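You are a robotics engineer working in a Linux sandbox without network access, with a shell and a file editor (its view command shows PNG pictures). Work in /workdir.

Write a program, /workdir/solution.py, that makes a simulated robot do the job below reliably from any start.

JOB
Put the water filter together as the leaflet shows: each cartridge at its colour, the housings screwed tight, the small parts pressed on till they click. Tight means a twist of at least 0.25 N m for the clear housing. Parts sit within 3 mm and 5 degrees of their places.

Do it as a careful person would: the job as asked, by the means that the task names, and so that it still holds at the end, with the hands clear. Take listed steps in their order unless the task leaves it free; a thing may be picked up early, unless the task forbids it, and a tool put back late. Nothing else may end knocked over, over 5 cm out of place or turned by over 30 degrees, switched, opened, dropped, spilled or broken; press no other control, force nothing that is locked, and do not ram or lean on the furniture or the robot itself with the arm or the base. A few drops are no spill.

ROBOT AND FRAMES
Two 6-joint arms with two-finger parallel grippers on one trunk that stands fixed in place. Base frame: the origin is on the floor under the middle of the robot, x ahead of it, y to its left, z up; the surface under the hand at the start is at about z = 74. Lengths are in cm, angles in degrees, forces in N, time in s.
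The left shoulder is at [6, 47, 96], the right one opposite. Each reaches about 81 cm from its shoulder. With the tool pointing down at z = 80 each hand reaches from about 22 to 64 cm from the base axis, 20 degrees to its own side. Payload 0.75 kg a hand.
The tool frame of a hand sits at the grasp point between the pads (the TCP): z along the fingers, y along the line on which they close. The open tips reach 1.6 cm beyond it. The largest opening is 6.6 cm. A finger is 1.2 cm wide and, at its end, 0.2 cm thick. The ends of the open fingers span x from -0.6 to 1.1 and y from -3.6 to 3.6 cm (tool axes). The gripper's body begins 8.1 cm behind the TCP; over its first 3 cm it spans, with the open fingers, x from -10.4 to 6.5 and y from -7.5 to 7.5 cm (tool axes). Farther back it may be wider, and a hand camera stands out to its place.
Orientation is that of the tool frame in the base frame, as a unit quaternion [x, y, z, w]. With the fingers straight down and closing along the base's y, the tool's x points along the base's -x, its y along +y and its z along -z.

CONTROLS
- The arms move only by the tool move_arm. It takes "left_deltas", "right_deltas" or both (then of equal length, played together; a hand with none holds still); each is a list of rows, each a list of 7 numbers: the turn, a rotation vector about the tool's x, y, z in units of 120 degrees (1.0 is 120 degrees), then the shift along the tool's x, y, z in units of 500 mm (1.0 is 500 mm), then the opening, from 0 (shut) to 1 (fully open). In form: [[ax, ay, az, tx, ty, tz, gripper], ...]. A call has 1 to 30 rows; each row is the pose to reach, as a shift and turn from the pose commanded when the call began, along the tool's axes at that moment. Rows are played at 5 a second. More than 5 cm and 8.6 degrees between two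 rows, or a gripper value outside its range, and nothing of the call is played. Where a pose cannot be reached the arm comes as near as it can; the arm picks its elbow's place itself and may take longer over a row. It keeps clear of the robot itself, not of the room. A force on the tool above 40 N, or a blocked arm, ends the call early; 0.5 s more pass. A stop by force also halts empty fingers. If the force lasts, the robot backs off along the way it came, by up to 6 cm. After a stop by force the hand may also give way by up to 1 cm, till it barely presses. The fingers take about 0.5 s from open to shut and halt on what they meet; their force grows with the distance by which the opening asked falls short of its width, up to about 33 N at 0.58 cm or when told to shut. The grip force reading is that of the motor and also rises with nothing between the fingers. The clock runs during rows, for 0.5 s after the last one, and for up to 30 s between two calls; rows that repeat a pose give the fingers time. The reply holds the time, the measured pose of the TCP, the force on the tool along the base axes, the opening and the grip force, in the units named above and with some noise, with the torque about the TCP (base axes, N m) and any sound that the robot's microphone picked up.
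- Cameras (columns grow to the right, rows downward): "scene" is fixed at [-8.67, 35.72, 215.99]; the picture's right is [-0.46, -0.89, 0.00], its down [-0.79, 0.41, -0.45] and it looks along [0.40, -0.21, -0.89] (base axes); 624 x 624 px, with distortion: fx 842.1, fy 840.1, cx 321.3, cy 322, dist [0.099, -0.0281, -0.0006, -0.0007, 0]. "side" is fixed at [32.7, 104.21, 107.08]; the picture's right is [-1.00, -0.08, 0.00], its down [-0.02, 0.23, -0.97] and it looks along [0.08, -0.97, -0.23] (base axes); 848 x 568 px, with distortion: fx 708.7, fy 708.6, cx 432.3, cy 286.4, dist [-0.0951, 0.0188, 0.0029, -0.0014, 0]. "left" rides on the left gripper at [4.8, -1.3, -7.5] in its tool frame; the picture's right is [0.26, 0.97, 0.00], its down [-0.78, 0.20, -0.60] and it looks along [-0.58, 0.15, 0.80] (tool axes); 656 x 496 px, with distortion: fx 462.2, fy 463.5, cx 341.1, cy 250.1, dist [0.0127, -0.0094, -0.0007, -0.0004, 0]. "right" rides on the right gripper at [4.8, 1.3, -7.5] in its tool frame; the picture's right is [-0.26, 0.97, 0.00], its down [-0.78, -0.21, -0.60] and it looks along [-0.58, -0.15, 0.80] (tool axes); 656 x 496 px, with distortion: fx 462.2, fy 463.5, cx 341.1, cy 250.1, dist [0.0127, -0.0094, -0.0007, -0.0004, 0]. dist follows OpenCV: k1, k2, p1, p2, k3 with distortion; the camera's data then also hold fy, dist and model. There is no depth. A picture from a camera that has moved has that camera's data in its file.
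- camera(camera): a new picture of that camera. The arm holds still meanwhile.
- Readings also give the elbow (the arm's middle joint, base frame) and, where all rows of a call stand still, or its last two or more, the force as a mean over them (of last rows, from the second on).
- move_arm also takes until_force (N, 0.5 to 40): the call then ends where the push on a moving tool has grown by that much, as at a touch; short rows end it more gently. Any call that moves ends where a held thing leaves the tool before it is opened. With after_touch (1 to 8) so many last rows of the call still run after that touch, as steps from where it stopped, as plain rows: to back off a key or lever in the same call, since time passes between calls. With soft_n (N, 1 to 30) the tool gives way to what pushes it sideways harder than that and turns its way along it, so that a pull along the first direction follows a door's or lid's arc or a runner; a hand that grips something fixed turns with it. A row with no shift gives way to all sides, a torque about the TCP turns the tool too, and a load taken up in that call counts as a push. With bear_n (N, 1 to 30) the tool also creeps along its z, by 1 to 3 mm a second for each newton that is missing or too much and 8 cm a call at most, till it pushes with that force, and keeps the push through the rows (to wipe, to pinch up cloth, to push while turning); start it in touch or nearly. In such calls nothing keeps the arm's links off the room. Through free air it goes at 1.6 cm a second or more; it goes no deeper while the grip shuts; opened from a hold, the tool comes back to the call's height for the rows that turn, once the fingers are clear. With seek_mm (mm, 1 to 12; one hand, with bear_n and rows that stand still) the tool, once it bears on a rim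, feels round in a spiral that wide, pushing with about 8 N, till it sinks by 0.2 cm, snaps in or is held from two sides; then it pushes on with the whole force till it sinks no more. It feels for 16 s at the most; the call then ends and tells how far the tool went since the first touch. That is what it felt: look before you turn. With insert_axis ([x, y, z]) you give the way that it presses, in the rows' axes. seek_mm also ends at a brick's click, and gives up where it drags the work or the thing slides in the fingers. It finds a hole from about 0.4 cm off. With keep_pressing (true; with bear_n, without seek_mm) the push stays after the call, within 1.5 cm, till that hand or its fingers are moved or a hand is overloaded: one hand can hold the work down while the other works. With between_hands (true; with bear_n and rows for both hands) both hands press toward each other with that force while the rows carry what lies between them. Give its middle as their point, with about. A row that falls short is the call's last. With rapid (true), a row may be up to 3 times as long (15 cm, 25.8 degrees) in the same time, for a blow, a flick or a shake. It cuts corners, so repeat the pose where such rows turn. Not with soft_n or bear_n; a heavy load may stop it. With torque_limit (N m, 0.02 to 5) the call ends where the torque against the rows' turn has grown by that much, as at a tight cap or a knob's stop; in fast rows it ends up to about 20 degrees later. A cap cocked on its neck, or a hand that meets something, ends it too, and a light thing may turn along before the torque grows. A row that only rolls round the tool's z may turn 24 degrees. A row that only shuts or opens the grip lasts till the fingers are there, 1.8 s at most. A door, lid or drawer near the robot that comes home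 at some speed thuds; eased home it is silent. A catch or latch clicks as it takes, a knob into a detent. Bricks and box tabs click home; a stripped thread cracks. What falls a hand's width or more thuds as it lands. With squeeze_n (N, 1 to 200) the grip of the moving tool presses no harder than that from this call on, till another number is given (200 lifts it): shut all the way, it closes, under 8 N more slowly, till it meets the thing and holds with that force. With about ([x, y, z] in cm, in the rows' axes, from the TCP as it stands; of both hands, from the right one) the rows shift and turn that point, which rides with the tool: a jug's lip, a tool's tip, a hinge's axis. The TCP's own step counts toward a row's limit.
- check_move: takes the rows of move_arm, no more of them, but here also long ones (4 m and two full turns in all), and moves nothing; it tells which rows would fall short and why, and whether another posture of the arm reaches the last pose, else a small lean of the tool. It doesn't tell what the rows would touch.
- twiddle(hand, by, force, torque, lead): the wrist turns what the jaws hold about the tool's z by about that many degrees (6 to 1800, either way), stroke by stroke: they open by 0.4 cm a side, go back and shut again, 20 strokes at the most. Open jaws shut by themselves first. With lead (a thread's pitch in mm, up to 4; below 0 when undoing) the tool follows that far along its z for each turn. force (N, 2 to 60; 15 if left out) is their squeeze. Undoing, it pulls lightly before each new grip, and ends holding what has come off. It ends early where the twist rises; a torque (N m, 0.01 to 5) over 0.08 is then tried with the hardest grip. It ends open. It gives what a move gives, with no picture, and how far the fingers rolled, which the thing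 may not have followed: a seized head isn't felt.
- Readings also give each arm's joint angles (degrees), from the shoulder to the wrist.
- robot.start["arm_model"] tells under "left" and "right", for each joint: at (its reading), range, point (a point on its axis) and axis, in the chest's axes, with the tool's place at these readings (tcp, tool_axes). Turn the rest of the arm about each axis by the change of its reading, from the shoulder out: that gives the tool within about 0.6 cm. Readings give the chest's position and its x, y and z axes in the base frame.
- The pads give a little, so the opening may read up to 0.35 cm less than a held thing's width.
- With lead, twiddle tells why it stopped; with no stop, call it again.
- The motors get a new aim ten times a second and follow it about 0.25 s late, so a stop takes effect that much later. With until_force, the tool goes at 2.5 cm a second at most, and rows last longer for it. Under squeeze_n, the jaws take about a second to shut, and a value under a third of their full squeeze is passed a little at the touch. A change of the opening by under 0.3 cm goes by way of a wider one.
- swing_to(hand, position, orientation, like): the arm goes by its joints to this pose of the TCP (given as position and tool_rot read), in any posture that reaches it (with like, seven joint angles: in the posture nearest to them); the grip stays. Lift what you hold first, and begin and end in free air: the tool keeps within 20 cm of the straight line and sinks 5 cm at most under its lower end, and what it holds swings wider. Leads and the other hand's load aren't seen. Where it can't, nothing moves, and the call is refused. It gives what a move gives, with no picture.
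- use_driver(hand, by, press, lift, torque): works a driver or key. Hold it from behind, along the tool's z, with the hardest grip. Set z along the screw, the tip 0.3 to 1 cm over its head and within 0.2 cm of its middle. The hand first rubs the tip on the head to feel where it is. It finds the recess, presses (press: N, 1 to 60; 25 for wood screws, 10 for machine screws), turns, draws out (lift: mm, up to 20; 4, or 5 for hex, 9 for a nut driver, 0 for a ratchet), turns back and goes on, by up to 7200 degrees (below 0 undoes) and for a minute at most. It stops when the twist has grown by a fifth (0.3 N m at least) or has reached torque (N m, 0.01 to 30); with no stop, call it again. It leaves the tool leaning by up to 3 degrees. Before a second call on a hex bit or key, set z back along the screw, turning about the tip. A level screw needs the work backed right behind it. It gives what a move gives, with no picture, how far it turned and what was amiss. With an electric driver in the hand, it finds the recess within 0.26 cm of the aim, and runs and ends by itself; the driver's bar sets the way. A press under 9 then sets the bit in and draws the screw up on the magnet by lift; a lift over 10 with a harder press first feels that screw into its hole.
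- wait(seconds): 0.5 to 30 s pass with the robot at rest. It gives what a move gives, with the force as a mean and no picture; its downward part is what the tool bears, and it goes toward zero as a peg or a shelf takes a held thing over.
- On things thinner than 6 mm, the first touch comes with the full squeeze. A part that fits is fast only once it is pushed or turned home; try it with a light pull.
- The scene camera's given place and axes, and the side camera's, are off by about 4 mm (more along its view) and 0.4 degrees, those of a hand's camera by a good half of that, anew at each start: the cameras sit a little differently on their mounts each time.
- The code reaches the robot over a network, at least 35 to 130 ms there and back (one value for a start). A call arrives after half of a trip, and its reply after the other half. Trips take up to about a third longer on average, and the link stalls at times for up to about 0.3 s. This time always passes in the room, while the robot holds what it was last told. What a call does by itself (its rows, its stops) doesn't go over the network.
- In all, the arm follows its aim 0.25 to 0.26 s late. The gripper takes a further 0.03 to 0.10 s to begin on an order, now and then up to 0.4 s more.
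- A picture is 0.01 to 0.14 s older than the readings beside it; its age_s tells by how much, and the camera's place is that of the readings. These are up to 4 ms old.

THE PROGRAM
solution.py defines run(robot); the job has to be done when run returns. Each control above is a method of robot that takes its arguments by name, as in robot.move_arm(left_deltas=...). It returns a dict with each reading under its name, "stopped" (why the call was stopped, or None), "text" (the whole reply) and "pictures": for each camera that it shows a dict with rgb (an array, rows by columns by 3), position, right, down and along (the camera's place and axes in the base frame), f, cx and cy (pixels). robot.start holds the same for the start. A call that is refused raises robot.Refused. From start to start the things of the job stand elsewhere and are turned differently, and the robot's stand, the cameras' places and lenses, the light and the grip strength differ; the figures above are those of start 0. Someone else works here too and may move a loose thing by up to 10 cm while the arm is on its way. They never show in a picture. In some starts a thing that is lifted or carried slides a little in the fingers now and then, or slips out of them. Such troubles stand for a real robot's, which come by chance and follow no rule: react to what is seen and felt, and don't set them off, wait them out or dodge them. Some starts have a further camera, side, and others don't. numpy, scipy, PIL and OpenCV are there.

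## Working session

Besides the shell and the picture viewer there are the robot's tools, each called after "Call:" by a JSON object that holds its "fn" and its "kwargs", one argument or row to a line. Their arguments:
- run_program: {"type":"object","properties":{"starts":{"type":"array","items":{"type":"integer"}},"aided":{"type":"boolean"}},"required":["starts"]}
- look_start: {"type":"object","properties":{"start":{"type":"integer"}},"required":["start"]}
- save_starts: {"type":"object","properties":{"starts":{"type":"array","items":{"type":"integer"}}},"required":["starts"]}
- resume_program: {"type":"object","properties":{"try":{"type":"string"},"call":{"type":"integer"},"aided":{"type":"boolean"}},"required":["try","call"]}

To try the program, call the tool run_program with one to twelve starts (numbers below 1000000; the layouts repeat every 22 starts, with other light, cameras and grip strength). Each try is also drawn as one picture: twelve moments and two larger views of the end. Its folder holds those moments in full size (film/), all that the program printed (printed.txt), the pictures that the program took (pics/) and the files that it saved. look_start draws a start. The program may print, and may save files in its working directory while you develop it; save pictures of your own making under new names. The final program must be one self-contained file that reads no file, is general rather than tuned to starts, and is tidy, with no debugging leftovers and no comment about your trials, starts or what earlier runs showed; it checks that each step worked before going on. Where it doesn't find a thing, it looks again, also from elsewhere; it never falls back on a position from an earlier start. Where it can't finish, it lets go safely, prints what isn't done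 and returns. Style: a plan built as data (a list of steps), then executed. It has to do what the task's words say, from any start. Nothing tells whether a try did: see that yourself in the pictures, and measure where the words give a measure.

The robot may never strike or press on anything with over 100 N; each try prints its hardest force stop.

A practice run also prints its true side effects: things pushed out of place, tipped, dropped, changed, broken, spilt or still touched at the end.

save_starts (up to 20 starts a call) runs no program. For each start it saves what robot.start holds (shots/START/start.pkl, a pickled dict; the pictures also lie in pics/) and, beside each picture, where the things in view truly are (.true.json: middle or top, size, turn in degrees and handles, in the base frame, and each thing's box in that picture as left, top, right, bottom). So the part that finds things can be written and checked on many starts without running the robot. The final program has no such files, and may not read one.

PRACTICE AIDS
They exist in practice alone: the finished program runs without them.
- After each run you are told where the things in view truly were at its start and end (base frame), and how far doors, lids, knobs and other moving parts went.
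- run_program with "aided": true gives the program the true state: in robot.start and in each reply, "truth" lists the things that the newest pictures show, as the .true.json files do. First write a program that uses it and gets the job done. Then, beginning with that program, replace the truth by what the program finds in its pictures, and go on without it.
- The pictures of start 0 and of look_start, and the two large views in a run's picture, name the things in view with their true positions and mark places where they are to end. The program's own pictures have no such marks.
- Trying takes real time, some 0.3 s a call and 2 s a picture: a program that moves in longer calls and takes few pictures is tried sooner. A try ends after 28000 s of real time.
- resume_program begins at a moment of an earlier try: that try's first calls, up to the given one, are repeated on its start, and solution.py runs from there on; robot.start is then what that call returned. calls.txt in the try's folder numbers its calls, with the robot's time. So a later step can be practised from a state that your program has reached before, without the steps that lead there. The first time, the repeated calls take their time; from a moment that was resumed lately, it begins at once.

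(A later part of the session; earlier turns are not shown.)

Call:
{"fn": "resume_program", "kwargs": {
  "try": "035_start222",
  "call": 426
}}

```text
start 222: the program ran to its end; ended at 673 s after 3 calls; force stops 0; side effects: none; picture: runs/038_start222/film.png
truly, at the start (base frame, cm): filter base middle [60.6, 8.5, 76.7], turned 92.0 degrees; red seal middle [43.5, 42.7, 75.8], turned 95.0 degrees; sediment cartridge middle [38.2, 27.2, 77.9], turned -34.0 degrees; blue end cap middle [71.7, 38.2, 75.1], turned 18.0 degrees; red seal middle [52.5, 43.5, 75.8], turned 95.0 degrees; carbon cartridge middle [49.6, 30.6, 77.9], turned 111.0 degrees; blue end cap middle [44.8, 12.8, 75.2], turned -169.0 degrees; red seal middle [61.4, 44.3, 75.8], turned 95.0 degrees; mineral cartridge middle [60.6, 32.7, 77.9], turned 157.0 degrees; blue end cap middle [43.7, -16.2, 75.1], turned -64.0 degrees; clear housing middle [48.0, -25.5, 78.8], turned -67.0 degrees; clear housing middle [55.4, -14.3, 78.8], turned 92.0 degrees; clear housing middle [61.1, -24.8, 78.8], turned -169.0 degrees; swan neck spout middle [45.2, 2.5, 81.8], turned 134.0 degrees; flow knob middle [68.4, -18.2, 75.2], turned 112.0 degrees; green inlet elbow middle [44.2, -7.8, 75.5], turned 180.0 degrees
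truly, at the end (base frame, cm): filter base middle [60.6, 8.5, 76.7], turned 92.0 degrees; red seal middle [57.9, 13.4, 77.8], turned 33.0 degrees; sediment cartridge middle [58.6, -3.6, 81.5], turned -143.0 degrees; blue end cap middle [58.1, 5.0, 85.7], turned -24.0 degrees; red seal middle [58.4, -3.7, 77.8], turned 137.0 degrees; carbon cartridge middle [58.2, 4.9, 81.5], turned -28.0 degrees; blue end cap middle [57.8, 13.4, 85.7], turned -52.0 degrees; red seal middle [58.2, 4.9, 77.8], turned 140.0 degrees; mineral cartridge middle [57.8, 13.4, 81.5], turned 139.0 degrees; blue end cap middle [58.6, -3.6, 85.7], turned 59.0 degrees; clear housing middle [58.5, -3.6, 82.8], turned 55.0 degrees; clear housing middle [55.4, -14.3, 78.8], turned 92.0 degrees; clear housing middle [61.1, -24.8, 78.8], turned -169.0 degrees; swan neck spout middle [45.2, 2.5, 81.8], turned 134.0 degrees; flow knob middle [68.4, -18.2, 75.2], turned 112.0 degrees; green inlet elbow middle [44.2, -7.6, 75.5], turned 179.0 degrees
[58.28, -3.95, 87.05] [-0.9, 0.0, 1.0] None
[58.26, -3.9, 87.06] [1.3, 1.8, 0.9] None
[56.2, -5.66, 89.95] [5.1, 5.5, -1.2] None
```

```bash
cd /workdir; python dev/build.py; wc -l src/* solution.py; cat src/l_fit.py
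```

```text
unused: set()
unused methods: []
2402 lines -> /workdir/solution.py
   131 src/a_kin.py
   140 src/b_arm.py
    98 src/c_view.py
   166 src/d_calib.py
   174 src/e_shape.py
    95 src/f_parts.py
   221 src/g_find.py
   188 src/h_room.py
   194 src/i_plan.py
   299 src/j_ways.py
   254 src/k_work.py
   410 src/l_fit.py
    59 src/m_job.py
  2401 solution.py
  4830 total


# ---------------------------------------------------------------- handling parts

# The offsets at which a part is offered to its seat, one after the other.
PECKS = [np.zeros(3)] + [radius * heading(137.5 * k) for k, radius in enumerate(np.linspace(0.08, 0.3, 13))]
# A seal goes over its socket far side first: how far ahead, how high and how much it leans.
SEAL_PATH = ((0.3, 2.2, 7), (0.3, 1.5, 7), (0.1, 1.25, 7), (-0.08, 1.0, 7), (0, 0.6, 4), (0, 0.15, 0))
TIGHT = 0.33  # N m


class Fitter(Lookout):
    """Takes parts, carries them and fits them."""

    def __init__(self, robot):
        super().__init__(robot)
        self.journey = None

    def look_in_hand(self, clear=True):
        """Measures how the part lies in the fingers and tells if it has slid.
        In clear air a doubtful picture is backed by one from higher up."""
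        views, part, before, hold = [self.look()], self.part, self.held, self.journey.hold
        if self.arm.opening < hold.width - 0.7:
            raise Trouble(f"the {part.name} has left the hand")
        self.held, share = held_pose(part, before, hold.pad, views)
        if clear and (share < 0.35 or differ(before, self.held, 0.6, 9)):
            self.follow(self.arm.arc(self.arm.q, raised(self.arm, self.arm.q, self.arm.pose[0][2] + 2)))
            views.append(self.look())
            self.held, share = held_pose(part, before, hold.pad, views)
        note('in hand', self.held[0] - before[0], turn_of(self.held[1] @ before[1].T), share, len(views))
        shot(views[-1], [placed(placed(part.shape, self.held), views[-1].tool)], 'held')
        return differ(before, self.held, 0.5, 4)

    def pick(self, journey):
        """Looks at the part and takes it, unless it lies otherwise than the journey supposed."""
        part, arm = journey.part, journey.arm
        note('pick', part.name, part.pose[0], arm.hand, journey.hold.height, journey.hold.tilt, SPINS[journey.spin], journey.cost, journey.straight)
        self.journey = journey
        if journey.cost == np.inf:
            self.use(min(self.arms, key=lambda near: norm(shoulder(near.hand) - part.pose[0])))
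            self.examine(part)
            raise Trouble(f"no hand can bring the {part.name} there")
        self.use(arm)
        if journey.straight and self.measured_by is not arm:
            self.inspect(part.kind, self.room.seat(journey.step))
        views = self.examine(part)
        self.watch()
        seat = journey.step and within(self.room.base, self.room.seat(journey.step))
        if seat and part.kind in ("seal", "cartridge", "end cap") and not amiss(part.kind, part.pose, seat, 0.2, 3):
            part.pose, part.step, part.seat = None, journey.step, self.room.seat(journey.step)
            return
        if journey.spoilt() or not self.close_on(journey, views):
            return
        if seat and part.kind in POSTS and not differ(within(arm.pose, self.held), seat, 0.35, 15):
            self.glide(self.over(seat, 0), 0.25)
            if self.press_home(seat, 0.0):
                return self.leave_seated(journey.step)
        if beyond_base(self.room.base, journey.start[0]) < 0:
            self.measured_by = None
        self.lift()

    def lift(self):
        """Lifts the part that has just been gripped; one that sticks is let go, lest it drag the base along."""
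        part, (p, R) = self.part, self.arm.pose
        self.glide((p + self.journey.rise * UP, R), 1.0)
        if self.arm.pose[0][2] < p[2] + 0.8:
            part.pose = within(self.arm.pose, self.held)
            self.back_off(self.journey.hold.opening(TO_PICK))
            raise Trouble(f"the {part.name} does not come up")
        self.look_in_hand()

    def close_on(self, journey, views):
        """Brings the fingers round the part, which the views show, and closes them, unless the journey is spoilt."""
        part, hold, arm = journey.part, journey.hold, journey.arm
        arm.set_grip(hold.opening(TO_PICK))
        self.travel(self.reach(journey.grasp(4)))
        if not self.locate(part, views + [self.look()], 0.5):
            raise part.lose()
        if journey.spoilt():
            return False
        self.glide(journey.grasp(3))
        self.glide(journey.grasp(), 0.7)
        note('come to grasp', *arm.error(*journey.grasp()))
        if differ(arm.pose, journey.grasp(), 1.1, 4):
            raise Trouble(f"the fingers do not get round the {part.name}")
        arm.settle(*journey.grasp(), 0.15, 0.12, 2)
        if heights(*journey.grasp(), FULL_OPENING)[0] < self.room.floor + 0.05:
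            arm.press(self.reach(journey.grasp()), 1.5)
        presence = self.room.presence(part, self.look(), NOTHING, 0.15)
        note('at grasp', *arm.error(*journey.grasp()), arm.force, presence)
        if presence < 0.12:
            raise part.lose()
        arm.heard = ""
        arm.set_grip(0, squeeze_n=200)
        note('closed', arm.opening, hold.width, *arm.error(*journey.grasp()))
        if not -0.55 < arm.opening - hold.width < 0.3:
            raise Trouble(f"the fingers did not close well on the {part.name}")
        p, R = relative(arm.pose, part.pose)
        self.part, part.pose, part.missed_at, part.handled = part, None, [], True
        self.held = p - [0, (p + hold.height * R[:, 2])[1], 0], R
        return True

    def over(self, pose, height, offset=0.0):
        """The tool's pose that holds the part this far above a pose."""
        return self.journey.hold.letting_go(tool_for((pose[0] + height * UP + offset, pose[1]), self.held), pose)

    def height_over(self, pose):
        return within(self.arm.pose, self.held)[0][2] - pose[0][2]

    def back_off(self, opening, force=0.0):
        """Opens the fingers, still pressing down with this force, and draws them back."""
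        self.arm.relax(force)
        self.arm.set_grip(opening)
        self.part, (p, R) = None, self.arm.pose
        self.glide((p - 4 * R[:, 2], R), 1.0)

    def leave_seated(self, step):
        self.part.step, self.part.seat = step, self.room.seat(step)
        self.back_off(self.journey.hold.opening(TO_LEAVE), 2.5 * (step.kind in POSTS))

    def set_down(self, pose):
        self.glide(self.over(pose, 0.7), 1.0)
        self.arm.settle(*self.over(pose, 0.7), 0.3, 0.2, 2)
        self.glide(self.over(pose, 0), 0.25)
        self.arm.press(self.reach(self.over(pose, 0)), 1.5)
        note('set down', within(self.arm.pose, self.held)[0] - pose[0], self.arm.force)
        self.room.put(self.part, (np.r_[within(self.arm.pose, self.held)[0][:2], pose[0][2]], pose[1]))
        self.back_off(self.journey.hold.opening(TO_LEAVE))

    def offer_seal(self, pose, offset):
        """Hooks the seal over its socket with the far side first, or with another side if that strains the arm."""
        def hooking(side):
            R = self.over(pose, 0)[1]
            ahead = rot_z(side) @ unit((R[:, 2] - R[:, 0]) * [1, 1, 0])
            path = [self.over((pose[0] + forth * ahead, rot_vec(lean * np.cross(UP, ahead)) @ pose[1]), height, offset)
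                    for forth, height, lean in SEAL_PATH]
            q = np.array([inverse(self.arm.hand, *tool) for tool in path]) - self.arm.offset
            return strain(q).max() + 4 * (side != 0) + 2 * abs(np.sin(np.radians(side))), side, path

        _, side, path = min(map(hooking, range(0, 360, 30)))
        self.glide(path[0], 0.5)
        self.arm.settle(*path[0], 0.05, 0.15)
        for tool in path[1:]:
            self.glide(tool, 0.2)
        self.look_in_hand(clear=False)
        p, R = within(self.arm.pose, self.held)
        note('seal at', p - pose[0], R[:, 2], self.arm.force, side)
        return p[2] - pose[0][2] + SHAPES["seal"][0, 7] * norm(R[:2, 2]) < 1.25

    def offer(self, pose, offset):
        """Lowers the part on to its seat, this far off its middle; tells if it went home."""
        kind, arm = self.part.kind, self.arm
        lip, arm.heard = SEATS[kind].lip - SEATS[kind].leave, ""
        self.glide(self.over(pose, lip + 0.6, offset), 0.5)
        arm.settle(*self.over(pose, lip + 0.6, offset), 0.05, 0.15)
        self.glide(self.over(pose, lip - 0.75, offset), 0.25)
        note('offer', offset, within(arm.pose, self.held)[0] - pose[0], lip, arm.force)
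        if self.height_over(pose) > lip - 0.3:
            return False
        if lip > 2:
            self.glide(self.over(pose, 0.8, offset), 0.8)
            arm.settle(*self.over(pose, 0.8, offset), 0.07, 0.2, 2)
        self.glide(self.over(pose, 0, offset), 0.25)
        return self.press_home(pose, offset)

    def press_home(self, pose, offset):
        """Presses the part down on its seat, a small part till it clicks; tells if it is home."""
        kind, arm = self.part.kind, self.arm
        for force in (4, 8, 12, 16) if kind in POSTS else (2,) if kind == "housing" else (6,):
            arm.press(self.reach(self.over(pose, 0, offset)), force)
            note('press', force, within(arm.pose, self.held)[0] - pose[0], arm.force, arm.heard)
            if arm.clicked():
                return True
            if norm((within(arm.pose, self.held)[0] - pose[0] - offset)[:2]) > 0.45:
                break
        self.look_in_hand(clear=False)
        note('home?', within(arm.pose, self.held)[0] - pose[0], within(arm.pose, self.held)[1][:, 2])
        return kind not in POSTS and not differ(within(arm.pose, self.held), pose, 0.45, 8)

    def insert(self, step, pose):
        """Offers the part to its seat till it goes home or slides in the fingers."""
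        part, seal = self.part, step.kind == "seal"
        for offset in PECKS[:4] if seal else PECKS:
            if (self.offer_seal if seal else self.offer)(pose, offset * (1.8 if part.refusals % 2 else 1)):
                return self.leave_seated(step)
            self.arm.relax()
            self.glide(self.over(pose, rise_from(step.kind)), 0.7)
            if self.look_in_hand():
                return
        self.measured_by, part.refusals = None, part.refusals + 1
        raise Trouble(f"the {part.name} does not go on")

    def measure_seated(self, part):
        """The pose on the base in which the hand's camera shows a part that has been put on its seat."""
        room, (p, R), seat = self.room, part.seat, SEATS[part.kind]
        views = self.inspect(part.kind, part.seat, part)
        others = room.tubes([part])
        heights_ = np.arange(seat.end, min(seat.lip, seat.leave + 1.5) + 0.2, 0.3)
        guesses = [(np.r_[p[:2], z], R) for z in (heights_[:1] if part.kind in POSTS else heights_)]
        if part.kind == "seal":
            guesses += [(np.r_[p[:2], 0.7], rot_vec(14 * heading(way))) for way in range(0, 360, 45)]
        spread = [0.15, 0.15, 0.2, *[3 if part.kind == "seal" else 0.01 if part.kind in POSTS else 0.6] * 2,
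                  5 if part.kind in POINTED else 0.01]
        fits = [fit_part(part, within(room.base, guess), views, others, spread, (7, 4, 3, 2)) for guess in guesses]
        pose, share = max(fits, key=lambda fit: fit[1])
        if share < 0.4:
            pose, share = max((pose, share), any_slant(part, middle(part.shape, pose), views, others),
                              key=lambda fit: fit[1])
            note('any slant', share)
        score = best_near(part, [pose], views, others, 0.15)[0]
        note('seated', part.name, relative(room.base, pose)[0] - [*part.step.at, seat.end], turn_of(relative(room.base, pose)[1] @ R.T), share, score)
        [shot(view, [placed(part.shape, pose)], 'seated') for view in views]
        if share < 0.34 or score < 0.15:
            part.seat = None
            raise Trouble(f"the {part.name} is not on its seat")
        return relative(room.base, pose)

    def check(self, part):
        """Makes sure that the part is where it is to end; if not, it counts as loose again."""
        p, R = self.room.seat(part.step)
        aim = p + (SEATS[part.kind].end - SEATS[part.kind].leave) * UP, R
        found = self.measure_seated(part)
        if amiss(part.kind, found, aim, 0.28, 4.0) or part.kind in POSTS and not self.journey.arm.clicked():
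            part.seat, part.pose = None, within(self.room.base, found)
            raise Trouble(f"the {part.name} sits amiss")
        part.seat = found if part.kind == "cartridge" else aim

    def turn(self, part, force):
        """Turns a housing by strokes, for about a turn; tells if it came tight."""
        centre = within(self.room.base, part.seat)[0]
        arm, hold, first, last = turning_range(self.arms, self.room, (centre, np.eye(3)))
        self.use(arm)
        if self.measured_by is not arm:
            self.inspect(part.kind, part.seat, part)
        centre = within(self.room.base, (np.r_[part.step.at, part.seat[0][2]], np.eye(3)))[0] + hold.height * UP

        def tool(azimuth, back=0.0):
            R = tool_rot(azimuth, hold.tilt)
            return centre - R @ (hold.pad + [0, 0, back]), R

        def azimuth():
            return first + wrap(bearing(arm.pose[1][:, 1]) - 90 - first)

        def sweep(end, push=0, **options):
            marks = np.linspace(azimuth(), end, 2 + int(abs(end - azimuth()) / 6))[1:]
            return arm.follow([self.reach(tool(mark)) for mark in marks], 1, -push * UP, **options)

        def centred():
            p, R = arm.pose
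            return centre + 0.6 * R[:, 1] * [1, 1, 0] * (R[:, 1] @ (p + R @ hold.pad - centre))

        self.travel(self.reach(tool(first, 4)))
        self.glide(tool(first), 0.7)
        turned = stops = 0
        while True:
            arm.set_grip(0, squeeze_n=200)
            if abs(arm.opening - hold.width) > 0.55:
                raise Trouble("the fingers did not close well on the housing")
            centre = centred()
            free = sweep(last, force, torque_limit=TIGHT)
            stroke = first - azimuth()
            note('stroke', free, round(stroke), arm.pose[0] + arm.pose[1] @ hold.pad - centre, centre, arm.force, arm.torque, arm.opening)
            stops = 0 if free else stops + 1 if stroke < 18 else 1
            turned += max(stroke, 15)
            centre = centred() - THREAD_PITCH * stroke / 360 * UP
            if stops == 2 or turned > 380 and not stops:
                break
            arm.relax()
            arm.set_grip(FULL_OPENING)
            sweep(first)
        self.back_off(FULL_OPENING)
        return stops == 2

    def tighten(self, part):
        """Screws a housing down till the twist stops the wrist, or till the fingers slip on it."""
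        seat, tight, before = SEATS[part.kind], False, np.inf
        for _ in range(8):
            found = self.measure_seated(part)
            height = found[0][2]
            askew = norm(found[0][:2] - part.step.at) > 0.5 or found[1][2, 2] < 0.995
            if askew or height > max(seat.leave, before) - 0.12:
                part.seat, part.pose = None, within(self.room.base, found)
                raise Trouble("the housing has not caught its thread")
            part.seat = np.r_[part.step.at, height], np.eye(3)
            if height < seat.end + 0.15 and (tight or before < seat.end + 0.15):
                return
            tight, before = self.turn(part, 5 if height > seat.leave - 0.15 else 2), height
        raise Trouble("the housing does not come tight")

    def carry(self, step=None):
        """Takes the held part to its next stop and leaves it there, unless it slides on the way."""
        pose, final = self.journey.next_stop(self.held, step is not None and self.measured_by is self.arm)
        rise = rise_from(self.part.kind) if final else LIFT
        higher = self.over(pose, rise + 1)
        self.travel(self.reach(higher if self.arm.solve(*higher) is not None else self.over(pose, rise)))
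        self.watch()
        if self.look_in_hand():
            return
        if final:
            self.insert(step, pose)
        else:
            self.part.snags = self.part.snags + self.journey.snag * self.journey.straight
            self.set_down(pose)

    def fit(self, step):
        """Carries out a step of the plan, from wherever it has got to."""
        for _ in range(16):
            fitted = [part for part in self.room.parts if part.seat and part.step == step]
            if fitted:
                return (self.tighten if step.kind == "housing" else self.check)(fitted[0])
            if self.part:
                self.carry(step)
                continue
            parts = [part for part in self.room.loose() if (part.kind, part.colour) == (step.kind, step.colour)]
            if not parts:
                self.look_round(next(part for part in self.missing() if (part.kind, part.colour) == step[:2]))
                continue
            on_base = [part for part in parts if beyond_base(self.room.base, part.pose[0]) < 0]
            if step.kind in POSTS and not on_base:
                self.draw_base_near(step, parts[0])
            self.pick(choose_journey(self.arms, self.room, on_base or parts, step))
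        raise Trouble("the part does not get to its seat")

    def draw_base_near(self, step=None, fitting=None):
        """Slides the base over the table if a seat is out of easy reach; with a step, if that of its part is."""
        room = self.room
        for pulls in range(20):
            if self.part:
                self.carry()
                continue
            if step is None:
                needs = ALL_SEATS
                if too_far(needs, flat(room.base[0]), flat(room.base[1][:, 0])) < (0.8 if pulls else 1.8):
                    return
            elif seat_cost(self.arms, room, step, fitting.snags) < 10:
                return
            else:
                needs = [wrist_need(self.arms, room, step)]
            pull = Pull(self.arms, room, needs)
            note('too far', too_far(needs, flat(room.base[0]), flat(room.base[1][:, 0])), pull.missed, pull.arm.hand, pull.post, pull.hold.tilt, pull.length * pull.way)
            if not pull.length:
                return
            blocking = [part for part in room.loose() if self.blocks(part, pull)]
            if blocking:
                self.pick(Journey(self.arms, room, blocking[0]))
            else:
                self.draw_base(pull)

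    def draw_base(self, pull):
        arm, room, post = pull.arm, self.room, (np.r_[pull.post, 0], np.eye(3))
        self.use(arm)
        if self.measured_by is not arm:
            self.inspect("post", post)
        arm.set_grip(pull.hold.opening(TO_PICK))
        self.travel(self.reach(pull.tool(room.base, 4)))
        self.watch()
        p, R = pull.tool(room.base)
        self.glide((p + 0.4 * UP, R), 0.7)
        arm.settle(p + 0.4 * UP, R, 0.1, 0.2, 2)
        arm.press(self.reach((p, R)), 2)
        arm.set_grip(0, squeeze_n=200)
        done = 0
        for lead in np.arange(0.3, pull.length + 4, 0.6):
            q = arm.solve(p + lead * pull.way, R)
            if q is None or arm.stopped or arm.opening < 0.4 or done > pull.length - 0.3:
                break
            arm.follow([q], 1, min(5 + 5 * lead, 12) * pull.way - 3 * UP)
            done = (arm.pose[0] - p) @ pull.way
            note('pull', lead, *arm.error(p + done * pull.way, R), done, arm.force, arm.opening)
        room.base, self.measured_by = pull.bases[int(np.clip(round(done), 0, pull.length))], None
        self.back_off(pull.hold.opening(TO_PICK))
        self.inspect("post", post)

    def blocks(self, part, pull):
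        """Whether a loose part is in the way of a pull on the base."""
        points = shell(placed(part.shape, part.pose))
        gaps = [beyond_base(base, points).min() for base in pull.bases]
        postures = [pull.arm.solve(*pull.tool(base, back)) for base in pull.bases for back in (0, 4)]
        return min(gaps[1:]) < min(1.5, gaps[0]) or any(
            clearance(pull.arm, q, points, 0, 3.5, NOTHING) < 1 for q in postures if q is not None)

    def get_clear(self):
        """Draws the hand back from what it touches."""
        arm, (p, R) = self.arm, self.arm.pose
        arm.bias = np.zeros(6)
        if self.part and arm.opening < self.journey.hold.width - 0.7:
            step, above = self.journey.step, relative(self.room.base, within(arm.pose, self.held))[0]
            if step and norm(above[:2] - step.at) < 6:
                self.part.step, self.part.seat = step, self.room.seat(step)
            self.part = None
        arm.relax()
        if not self.part:
            arm.set_grip(max(arm.grip * FULL_OPENING, arm.opening + TO_LEAVE))
        away = rise_from(self.part.kind) * UP if self.part else -4 * R[:, 2]
        arm.follow(arm.line((p, R), (p + away, R), 1.0) or [arm.q])

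    def recover(self):
        if self.journey:
            self.journey.part.snags = self.journey.part.snags + self.journey.snag
        self.get_clear()
        self.look_again()

    def leave_off(self):
        """Puts down what the hand holds and parks."""
        self.get_clear()
        for _ in range(4):
            if not self.part:
                return self.park()
            self.carry()
        raise Trouble("the part does not get to the table")
```

```bash
cd /workdir; cat src/m_job.py; cat dev/live.py; cat dev/launch.sh
```

```text
# ---------------------------------------------------------------- the job

def make_plan(room, colours):
    """The leaflet's steps in its order; within a step the sockets that are hardest to reach come first."""
    sockets = sorted(SOCKETS, key=lambda at: -reach_to(room.base[0] + room.base[1] @ [*at, 0]))
    return ([Step("seal", "red", at, 0) for at in sockets]
            + [Step("cartridge", colours[SOCKETS.index(at)], at, 0) for at in sockets]
            + [Step("end cap", "blue", at, 0) for at in sockets]
            + [Step("housing", "clear", at, 0) for at in sockets]
            + [Step("elbow", "green", POSTS["elbow"], 180), Step("drain cap", "yellow", POSTS["drain cap"], 0),
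               Step("knob", "black", POSTS["knob"], 0), Step("spout", "chrome", POSTS["spout"], 0)])


def shut_in(arms, room, plan):
    """The steps whose posts no hand could reach once the parts before them are on, wherever the base were slid."""
    room, found = copy.deepcopy(room), []
    for step in plan:
        if step.kind in POSTS and seat_cost(arms, room, step) == np.inf:
            found += [step] * bool(Pull(arms, room, [wrist_need(arms, room, step)]).missed > 3)
        part = next(part for part in room.parts if (part.kind, part.colour) == step[:2] and not part.seat)
        part.pose, part.step, part.seat = None, step, (np.r_[step.at, SEATS[step.kind].end], rot_z(step.yaw))
    return found


def persist(fitter, action, tries=12):
    """Runs an action, and again after each trouble."""
    fitter.doubted = []
    for attempt in range(tries):
        try:
            if attempt and fitter.room:
                fitter.recover()
            return action()
        except (Trouble, fitter.robot.Refused, ValueError) as trouble:
            print(f"Trying again: {trouble}.")
            note('TROUBLE', trouble)
    raise Trouble("it failed too often")


def run(robot):
    fitter, plan = Fitter(robot), []
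    try:
        colours = persist(fitter, fitter.survey, 3)
        plan = make_plan(fitter.room, colours)
        persist(fitter, fitter.draw_base_near)
        early = shut_in(fitter.arms, fitter.room, plan)
        for step in early:
            print(f"The {step.kind} goes on early: the housings will shut its post in.")
        plan = early + [step for step in plan if step not in early]
        while plan:
            persist(fitter, functools.partial(fitter.fit, plan[0]))
            plan.pop(0)
        persist(fitter, fitter.park)
    except Trouble as trouble:
        print(f"Giving up: {trouble}. Not done:", ", ".join(f"{step.colour} {step.kind}" for step in plan) or "all")
        if fitter.room:
            with contextlib.suppress(Trouble):
                persist(fitter, fitter.leave_off, 4)
# development only: logging, pictures and checkpoints round the real program
import all as A
from all import *
from hook import *
import hook,traceback,resource
ST=dict(robot=None,n=0)
def fmt(x):
    if isinstance(x,(float,np.floating)): return f'{x:.2f}'
    if isinstance(x,np.ndarray): return '['+' '.join(fmt(v) for v in x)+']'
    if isinstance(x,(tuple,list)): return '('+' '.join(fmt(v) for v in x)+')'
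    return str(x)
def note(*a): say(f"{ST['robot'].n:4d}",*map(fmt,a))
def shot(v,Ts,name=''):
    im=bright(v); n=ST['robot'].n
    for T in Ts:
        for p in v.project(outline(v,T,np.vstack(Ts),6)[0]): cv2.circle(im,tuple((p*8).round().astype(int)),6,(255,0,255),-1,cv2.LINE_AA,3)
    cv2.imwrite(f'v{v.call:04d}_{name}.jpg',im[::-1,::-1])
A.note,A.shot=note,shot
_look=Lookout.look
def look(s):
    v=_look(s); v.call=s.robot.n
    d={k:x for k,x in v.__dict__.items() if k not in('clear','rgb')}; d['png']=cv2.imencode('.png',v.rgb)[1]; d['held']=s.held; d['part']=s.part and s.part.name; d['hand']=s.arm.hand
    pickle.dump(d,open(f'w{v.call:04d}.pkl','wb')); return v
Lookout.look=look
_persist=A.persist
def persist(f,action,tries=12):
    step=getattr(action,'args',[None])[0]
    if f.room: checkpoint(f.robot,(f,ST.get('plan')),f'{step and tuple(step)} mem={resource.getrusage(0).ru_maxrss//1000} cpu={time.process_time():.0f}')
    if step and ST.get('until') and ST['until'](step): raise SystemError('stop here')
    if step and f.robot.truth and ST.get('truth'): pass
    return _persist(f,action,tries)
A.persist=persist
_mp=A.shut_in
def shut_in(arms,room,plan):
    e=_mp(arms,room,plan); ST['plan']=e+[s for s in plan if s not in e]; note('early',[s.kind for s in e]); return e
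A.shut_in=shut_in
def go(robot,until=None,resume=None,only=None):
    robot=ST['robot']=Spy(robot); ST['until']=until
    try:
        if resume:
            f,plan=restore(robot,*resume); ST['plan']=plan
            if plan is None:
                plan=make_plan(f.room,('white','black','orange')); persist(f,f.draw_base_near); shut_in(f.arms,f.room,plan); plan=ST['plan']
            for step in plan:
                if any(p.seat and p.step==step for p in f.room.parts) or only and not only(step): continue
                persist(f,functools.partial(f.fit,step))
            persist(f,f.park)
        else: A.run(robot)
    except BaseException as e: say(traceback.format_exc() if not isinstance(e,SystemError) else 'stopped'); print('ended by',repr(e))
    say(f'== end t={robot.t} real={time.time()-T0:.0f}')
#!/bin/bash
# usage: launch.sh 'arguments of go'   -- freezes the sources and writes a development solution.py
d=/workdir/frozen/$(date +%d%H%M%S); mkdir -p $d; cp /workdir/src/*.py $d
cat > /workdir/solution.py <<F
import sys,os; os.environ['SRC']='$d'; sys.path.insert(0,'/workdir/dev')
import live
def run(robot): live.go(robot,$1)
F
```

```bash
cd /workdir; cat src/k_work.py; cat src/b_arm.py
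```

```text
# ---------------------------------------------------------------- moving and looking

# The views from which an arm first sees the table: how far out, how far aside, how high and how much rolled.
TOUR = ((34, 0, 98, 0), (38, -25, 110, 15), (50, -20, 96, -20), (54, -10, 101, 5), (56, 8, 96, 25),
        (50, 22, 108, -25), (40, 25, 96, 0), (48, 4, 116, 30), (48, 0, 95, -35))


def parked(hand):
    azimuth = -84 if hand == "left" else 84
    return shoulder(hand) + 27 * heading(azimuth) + 5 * UP, tool_rot(azimuth)


def poses_facing(hand, centre):
    """Poses high above the table from which the hand's camera sees a spot from many sides."""
    side = 1 if hand == "left" else -1
    for out, aside, z, roll in TOUR:
        p = shoulder(hand) + out * heading(bearing(centre - shoulder(hand)) + side * aside)
        p[2] = z
        d = centre - p
        tilt = np.clip(54 + np.degrees(np.arctan2(d[2], norm(d[:2]) + 7)), 0, 50)
        yield p, tool_rot(bearing(d) - 9 * side, tilt) @ rot_vec(side * roll * np.array([-0.58, 0.15 * side, 0.8]))


def poses_all_round(hand):
    """Poses from which the hand's camera sees the table all round its shoulder."""
    bearings = np.arange(-75, 51, 25) * (1 if hand == "left" else -1)
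    return [(shoulder(hand) + out * heading(way) + 5 * UP, tool_rot(way, tilt))
            for out, tilt, ways in ((19, -8, bearings), (36, 0, bearings[::-1])) for way in ways]


class Lookout:
    """Moves the arms clear of things, one at a time, and keeps the picture of the room up to date."""

    def __init__(self, robot):
        self.robot, self.room = robot, None
        self.arms = [Arm(robot, hand) for hand in HANDS]
        self.cameras = {arm: HandCamera(arm) for arm in self.arms}
        self.arm = self.arms[0]  # the one that may be out over the table
        self.measured_by = None  # the arm whose camera last measured the base
        self.part = self.held = None  # the part in the hand, and its pose in the tool frame
        self.scene_shift, self.scene_white = np.zeros(3), None
        self.doubted = []

    def reach(self, pose):
        q = self.arm.solve(*pose)
        if q is None:
            raise Trouble("a pose is out of reach")
        return q

    def follow(self, path):
        if not self.arm.follow(path, rest=1):
            raise Trouble("the arm was stopped")

    def travel(self, q):
        if np.abs(q - self.arm.q).max() > 1:
            load, self.arm.bias = placed(self.part.shape, self.held) if self.part else NOTHING, np.zeros(6)
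            self.follow(route(self.arm, q, self.room.points(), self.room.floor, load))

    def glide(self, pose, step=1.5):
        path = self.arm.line(self.arm.pose, pose, step)
        if path is None:
            raise Trouble("a pose is out of reach")
        self.follow(path)

    def park(self):
        self.travel(self.reach(parked(self.arm.hand)))
        if self.arm.stopped:
            self.arm.swing(*parked(self.arm.hand))

    def use(self, arm):
        if arm is not self.arm or arm.stopped:
            self.park()
            self.arm = arm

    def look(self):
        return self.cameras[self.arm].look()

    def scene(self):
        view = View(self.robot.camera(camera="scene")["pictures"]["scene"])
        view.p, view.white = view.p + self.scene_shift, self.scene_white or white_of([view])
        return view

    def covers(self):
        """Tubes over the arms and what they hold."""
        load = placed(placed(self.part.shape, self.held), self.arm.pose) if self.part else NOTHING
        return np.vstack([load] + [arm_tubes(arm) for arm in self.arms])

    def tour(self, arm, poses):
        """Pictures from poses high above the table; the arm ends parked."""
        views = []
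        arm.set_grip(FULL_OPENING)
        for q in itertools.starmap(arm.solve, poses):
            if q is not None:
                arm.follow(arm.arc(arm.q, q), rest=1)
                views.append(self.cameras[arm].snap())
        arm.follow(arm.arc(arm.q, arm.solve(*parked(arm.hand))))
        arm.swing(*parked(arm.hand))
        return views

    def survey(self):
        """Calibrates the arms and finds all things; gives the cartridges' colours in the order of the sockets."""
        for arm in self.arms:
            arm.swing(*parked(arm.hand))
        scene = self.scene()
        self.scene_white = tuple(scene.white)
        guess = fit_base(BASE_SHAPE, find_base(scene), [scene], NOTHING, 1.8, 0.01)[0]
        tours = [self.tour(arm, poses_facing(arm.hand, guess[0] + [6, 0, -2])) for arm in self.arms]
        spots, miss = calibrate(list(self.cameras.values()), tours)
        for camera, tour in zip(self.cameras.values(), tours):
            camera.white = white_of(tour)
            for view in tour:
                view.white = camera.white
        views, scene = tours[0][::2] + tours[1][::2], self.scene()
        guess = fit_base(BASE_SHAPE, find_base(scene), [scene], NOTHING, 1.8, 0.01)[0]
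        base, share = fit_base(BASE_SHAPE, [guess], views, NOTHING, 1.8, 0.5)
        note('survey', miss, share, base[0], bearing(base[1][:, 0]), [arm.offset for arm in self.arms])
        if miss > 1 or share < 0.4:
            raise Trouble("the base is not found")
        self.scene_shift = self.scene_shift + base[0] - guess[0]
        scene.p = scene.p + base[0] - guess[0]
        self.room = Room(base, find_leaflet(spots, base), scene)
        self.find_parts(scene, views, [False])
        self.room.map_clutter(scene, self.covers(), views)
        self.room.first_places = shell(self.room.loose_tubes())
        return read_patches(base, views)

    def missing(self):
        return [part for part in self.room.parts if part.pose is None and not part.seat and part is not self.part]

    def find_parts(self, view, witnesses, ways):
        """Seeks the parts whose places are not known: standing, or also toppled."""
        for part in self.missing():
            score, pose = max((self.room.search(part, view, witnesses, self.covers(), toppled) for toppled in ways),
                              key=lambda found: found[0])
            note('found', part.name, score, pose and (pose[0], pose[1][:, 2], bearing(pose[1][:, 0])))
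            if score > 0.16 + 0.12 * len(part.missed_at):
                self.room.put(part, pose, strayed=any(ways))

    def look_again(self):
        """Parks, and seeks the base if it has been moved and the parts whose places are not known."""
        self.park()
        scene, room = self.scene(), self.room
        if room.base_has_moved(scene, self.covers()):
            others = np.vstack([self.covers(), room.loose_tubes()])
            guess = min(find_base(scene), key=lambda pose: norm(turn_of(pose[1] @ room.base[1].T)))
            guesses = [(np.r_[guess[0][:2], room.base[0][2]], guess[1]), room.base]
            room.base = fit_base(room.filter_shape(), guesses, [scene], others, 1.8, 0.01)[0]
            self.measured_by = None
        for part in room.gone(scene, self.covers()):
            part.pose = None
        room.note_changes(scene, self.covers())
        self.find_parts(scene, [], [False, True])

    def look_round(self, part):
        """Seeks a part with the hands' cameras: round the base, and then all round each shoulder."""
        best = (0.0, None)
        for arm, poses in ([(arm, poses_facing(arm.hand, self.room.base[0] * [0.8, 1, 1])) for arm in self.arms]
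                           + [(arm, poses_all_round(arm.hand)) for arm in self.arms]):
            if best[0] < 0.42:
                self.use(arm)
                self.park()
                views = self.tour(arm, poses)
                for view in views:
                    self.cameras[arm].place(view)
                covers = np.vstack([arm_tubes(other) for other in self.arms if other is not arm])
                for view, toppled in itertools.product(views, (False, True)):
                    witnesses = [other for other in views if other is not view]
                    best = max(best, self.room.search(part, view, witnesses, covers, toppled), key=lambda f: f[0])
                note('sought', part.name, best[0], best[1] and (best[1][0], best[1][1][:, 2]))
        if best[0] < 0.16:
            part.missed_at = []
            raise Trouble(f"the {part.name} is not found")
        self.room.put(part, best[1], strayed=True)

    def watch(self):
        """Checks from above that nothing has been moved."""
        scene = self.scene()
        moved = self.room.gone(scene, self.covers()) + ["base"] * self.room.base_has_moved(scene, self.covers())
        moved = [thing for thing in moved if thing not in self.doubted]
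        self.doubted += moved
        for part in self.room.loose():
            if part in moved:
                part.pose = None
        if moved:
            raise Trouble("something has been moved")

    def observe(self, tubes, others, count):
        """Pictures of the tubes from one or two sides."""
        views, mount = [], self.cameras[self.arm].mount
        self.arm.grip = 1.0
        for q in viewpoints(self.arm, mount, skin(tubes), self.room, others, count):
            self.travel(q)
            if self.arm.opening < FULL_OPENING - 0.2:
                self.arm.set_grip(FULL_OPENING)
            views.append(self.look())
        return views

    def inspect(self, kind, seat, *unsure):
        """Looks at a seat from two sides and measures the base anew, by all but the unsure parts on it."""
        room = self.room
        tubes = placed(SHAPES[kind], within(room.base, seat))
        views = self.observe(tubes, room.tubes(unsure), 2)
        others = np.vstack([room.loose_tubes()] + [tubes] * len(unsure))
        base, share = room.base, 0.0
        for wide in (0.5, 2.0, 4.0):
            if share < (0.5 if wide < 4 else 0.4):
                base, share = max((base, share), fit_base(room.filter_shape(unsure), [room.base], views, others,
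                                                          wide, 0.1), key=lambda fit: fit[1])
        note('base', base[0] - room.base[0], bearing(base[1][:, 0]) - bearing(room.base[1][:, 0]), share)
        if share < 0.34:
            raise Trouble("the base is not where it was")
        room.base, self.measured_by = base, self.arm
        return views

    def locate(self, part, views, wide, least=0.3):
        """Measures a loose part anew and tells if it is there; the last of the views must show it too."""
        others, (p, R) = self.room.tubes([part]), part.pose
        astray = self.room.astray(part)
        yaws = np.arange(-3, 4) * 5 * wide if R[2, 2] < 0.85 or part.kind in POINTED else [0]
        guesses = [(p, rot_z(yaw) @ R) for yaw in yaws]
        if astray and R[2, 2] > 0.999 and wide > 1:
            guesses += [(p + rise * UP, rot_vec(lean * heading(way)) @ R)
                        for rise, lean in ((0.7, 16), (1.2, 0)) for way in range(0, 360, 45 if lean else 360)]
        spread = [0.3, 0.3, 0.04 + 0.1 * (len(views) > 1) + 0.2 * astray, *[0.01 + 3 * astray] * 2, len(yaws) - 0.99]
        found = sorted((best_near(part, [guess], views, others, wide) for guess in guesses), key=lambda item: -item[0])
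        starts = [pose for _, pose in found[:3]]
        if part.strayed and part.kind in FLAT_TOPPED and abs(R[2, 2]) > 0.85 and wide > 1:
            starts.append(best_near(part, [upside_down(part.shape, starts[0])], views, others, 0.7)[1])
        pose, share = max((fit_part(part, pose, views, others, spread, (10, 6, 4, 3, 2)) for pose in starts),
                          key=lambda fit: fit[1])
        if share < (0.62 if astray else 0.45) and len(views) > 1 and wide > 1:
            slanted = any_slant(part, middle(part.shape, pose), views, others)
            note('any slant', share, slanted[1])
            pose, share = slanted if slanted[1] > share + 0.05 else (pose, share)
        score = best_near(part, [pose], views[-1:], others, 0.15)[0]
        note('locate', part.name, pose[0] - p, turn_of(pose[1] @ R.T), share, score, shown(part, pose, views[-1], others))
        shot(views[-1], [placed(part.shape, pose)], 'locate')
        if share < least or score < 0.15 and shown(part, pose, views[-1], others) > 0.2:
            return False
        part.pose = pose
        return True

    def examine(self, part):
        """Pictures by which a loose part is measured anew: from two sides, unless one leaves no doubt."""
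        tubes, others = placed(part.shape, part.pose), self.room.tubes([part])
        plain = not (part.strayed or part.kind in POINTED or self.room.astray(part))
        for count, least in [(1, 0.4)] * plain + [(2, 0.3)]:
            views = self.observe(tubes, others, count)
            if self.locate(part, views, 1.5, least):
                return views
        part.missed_at.append(middle(part.shape, part.pose))
        raise part.lose()


# ---------------------------------------------------------------- one arm

class Arm:
    """Moves one arm in true poses: the joints' zero errors, their sag and their friction are allowed for."""

    def __init__(self, robot, hand):
        self.robot, self.hand = robot, hand
        self.offset = np.zeros(6)  # true joint angles less their readings
        self.bias = np.zeros(6)  # what the model of sag and friction has been seen to miss hereabouts
        self.way = np.zeros(6)  # the side from which each joint last arrived
        self.heard = ""
        self.stopped = False  # a stop leaves the command known only roughly, till the next swing
        self.read(robot.start)
        self.aim = self.q.copy()
        self.grip = 1.0

    def read(self, reply):
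        j = reply[self.hand + "_joint angles"]
        side = -1.0 if self.hand == "left" else 1.0
        q = np.array([side * j[0], j[1], j[3], side * j[4], j[5], side * j[6]])
        J = np.radians(jacobian(self.hand, q)[:3])
        miss = np.array(reply[self.hand + "_position"]) - forward(self.hand, q)[0]
        self.q = q + J.T @ np.linalg.solve(J @ J.T + 0.1 * np.eye(3), miss)
        self.opening = reply[self.hand + "_opening"]
        self.force = np.array(reply[self.hand + "_contact_force"])
        self.torque = np.array(reply[self.hand + "_torque"])

    @property
    def pose(self):
        return forward(self.hand, self.q + self.offset)

    def solve(self, p, R):
        """The readings at which the tool truly has this pose, or None if they are out of range."""
        q = inverse(self.hand, np.asarray(p, float), R) - self.offset
        return q if np.all(q >= JOINT_LOW - 1.5) and np.all(q <= JOINT_HIGH + 1.5) else None

    def aim_for(self, q, way):
        """The aim that brings the joints to q against gravity and friction."""
        out = norm((chain(self.hand, q)[2][3] - shoulder(self.hand))[:2])
        sag = np.array([0, 0.0265 * out, 0.35, 0, 0.004 * out, 0])
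        slack = np.array([0.17, 0.2 + 0.0125 * out, 0.32, 0.13, 0.12, 0.08])
        return q - sag + way * slack + self.bias

    def swing(self, p, R):
        """Goes through free air to a pose as read, after which the command is known exactly."""
        self.read(self.robot.swing_to(hand=self.hand, position=[float(v) for v in p],
                                      orientation=Rotation.from_matrix(R).as_quat().tolist()))
        self.aim, self.bias, self.stopped = inverse(self.hand, p, R), np.zeros(6), False

    def send(self, aims, grip=None, **options):
        """Plays a row for each set of joint aims, more where they lie far apart; tells if all were played."""
        self.grip = self.grip if grip is None else grip
        steps, last = [], self.aim
        for aim in aims:
            aim = np.minimum(aim, JOINT_STOP)
            steps += self.arc(last, aim, 4.8, 8.2)
            last = aim
        for k in range(0, len(steps), 30):
            p0, R0 = forward(self.hand, self.aim)
            poses = [forward(self.hand, aim) for aim in steps[k:k + 30]]
            rows = [[float(v) for v in (*turn_of(R0.T @ R) / 120, *R0.T @ (p - p0) / 50, self.grip)]
                    for p, R in poses]
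            reply = self.robot.move_arm(**{self.hand + "_deltas": rows}, **options)
            self.read(reply)
            self.heard += str(reply.get("heard", ""))
            if reply["stopped"] or "out of reach" in reply["text"]:
                self.bias, self.stopped = np.zeros(6), True
                self.aim = self.aim_for(self.q, 0)
                return False
            self.aim = steps[k:k + 30][-1]
        return True

    def follow(self, path, rest=0, push=(0, 0, 0), **options):
        """Follows a list of joint readings, a row each, with the aim kept ahead by the friction and the push."""
        aims, last = [], self.q
        for q in path:
            self.way = np.clip(0.5 * self.way + (q - last) / 0.12, -1, 1)
            aims.append(self.aim_for(q, self.way) + self.lead(q, push))
            last = q
        return self.send(aims + aims[-1:] * rest, **options)

    def line(self, start, end, step=3.8, turn=6.5):
        """Joint readings along a straight line between two poses, or None if it leaves the arm's reach."""
        (p0, R0), (p1, R1) = start, end
        v = turn_of(R0.T @ R1)
        count = int(np.ceil(max(norm(p1 - p0) / step, norm(v) / turn, 1)))
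        path = [self.solve(p0 + (p1 - p0) * t, R0 @ rot_vec(v * t)) for t in np.arange(1, count + 1) / count]
        return None if any(q is None for q in path) else path

    def arc(self, q0, q1, step=3.8, turn=6.5):
        """Joint readings that run evenly from one posture to another."""
        marks = np.linspace(0, 1, 2 + int(np.abs(q1 - q0).max() / 4))
        poses = [forward(self.hand, q0 + (q1 - q0) * t) for t in marks]
        least = np.abs(q1 - q0).max() / (len(marks) - 1) / (1.8 * turn) + 1e-6
        cost = [max(norm(b[0] - a[0]) / step, norm(turn_of(a[1].T @ b[1])) / turn, least)
                for a, b in itertools.pairwise(poses)]
        done = np.r_[0, np.cumsum(cost)]
        count = int(np.ceil(done[-1]))
        return [q0 + (q1 - q0) * t for t in np.interp(np.arange(1, count + 1) / count * done[-1], done, marks)]

    def error(self, p, R):
        here, turned = self.pose
        return p - here, turn_of(R @ turned.T)

    def settle(self, p, R, across=0.09, height=0.2, tries=4):
        """Corrects the pose in free air till it is within the tolerances."""
        q = self.solve(p, R)
        for _ in range(tries):
            shift, turn = self.error(p, R)
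            if q is None or norm(shift[:2]) < across and abs(shift[2]) < height and norm(turn) < 1.0:
                return
            miss = q - self.q
            self.bias = np.clip(self.bias + 0.5 * miss, -0.8, 0.8)
            self.way = np.where(np.abs(miss) > 0.1, np.sign(miss), self.way)
            if not self.send([self.aim_for(q, self.way)] * 2):
                raise Trouble("the arm was stopped")

    def lead(self, q, force):
        """The lead of the joints' aims with which the tool pushes with this force."""
        torques = jacobian(self.hand, q + self.offset)[:3].T @ np.asarray(force, float) / 100
        return np.degrees(torques / JOINT_STIFFNESS)

    def press(self, q, force):
        """Presses down with a force, with the joints aimed at q."""
        self.way = np.sign(self.lead(q, -UP)) * [0, 1, 1, 0, 1, 0]
        return self.send([self.aim_for(q, self.way) + self.lead(q, -force * share * UP) for share in (0.7, 1, 1, 1)])

    def relax(self, force=0.0):
        """Eases a push off by small steps, so that nothing is jerked up, till it presses down with this force."""
        self.way = np.sign(self.lead(self.q, -UP)) * [0, 0.6, 0.6, 0, 0.6, 0]
        self.send(self.arc(self.aim, self.aim_for(self.q, self.way) + self.lead(self.q, -force * UP), 0.5, 1.0))

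    def clicked(self):
        """Whether a part was heard to click home, and not to come off since."""
        return self.heard.rfind("snap") > self.heard.rfind("pop")

    def set_grip(self, width, **options):
        self.send([self.aim], min(width / FULL_OPENING, 1.0), **options)
```

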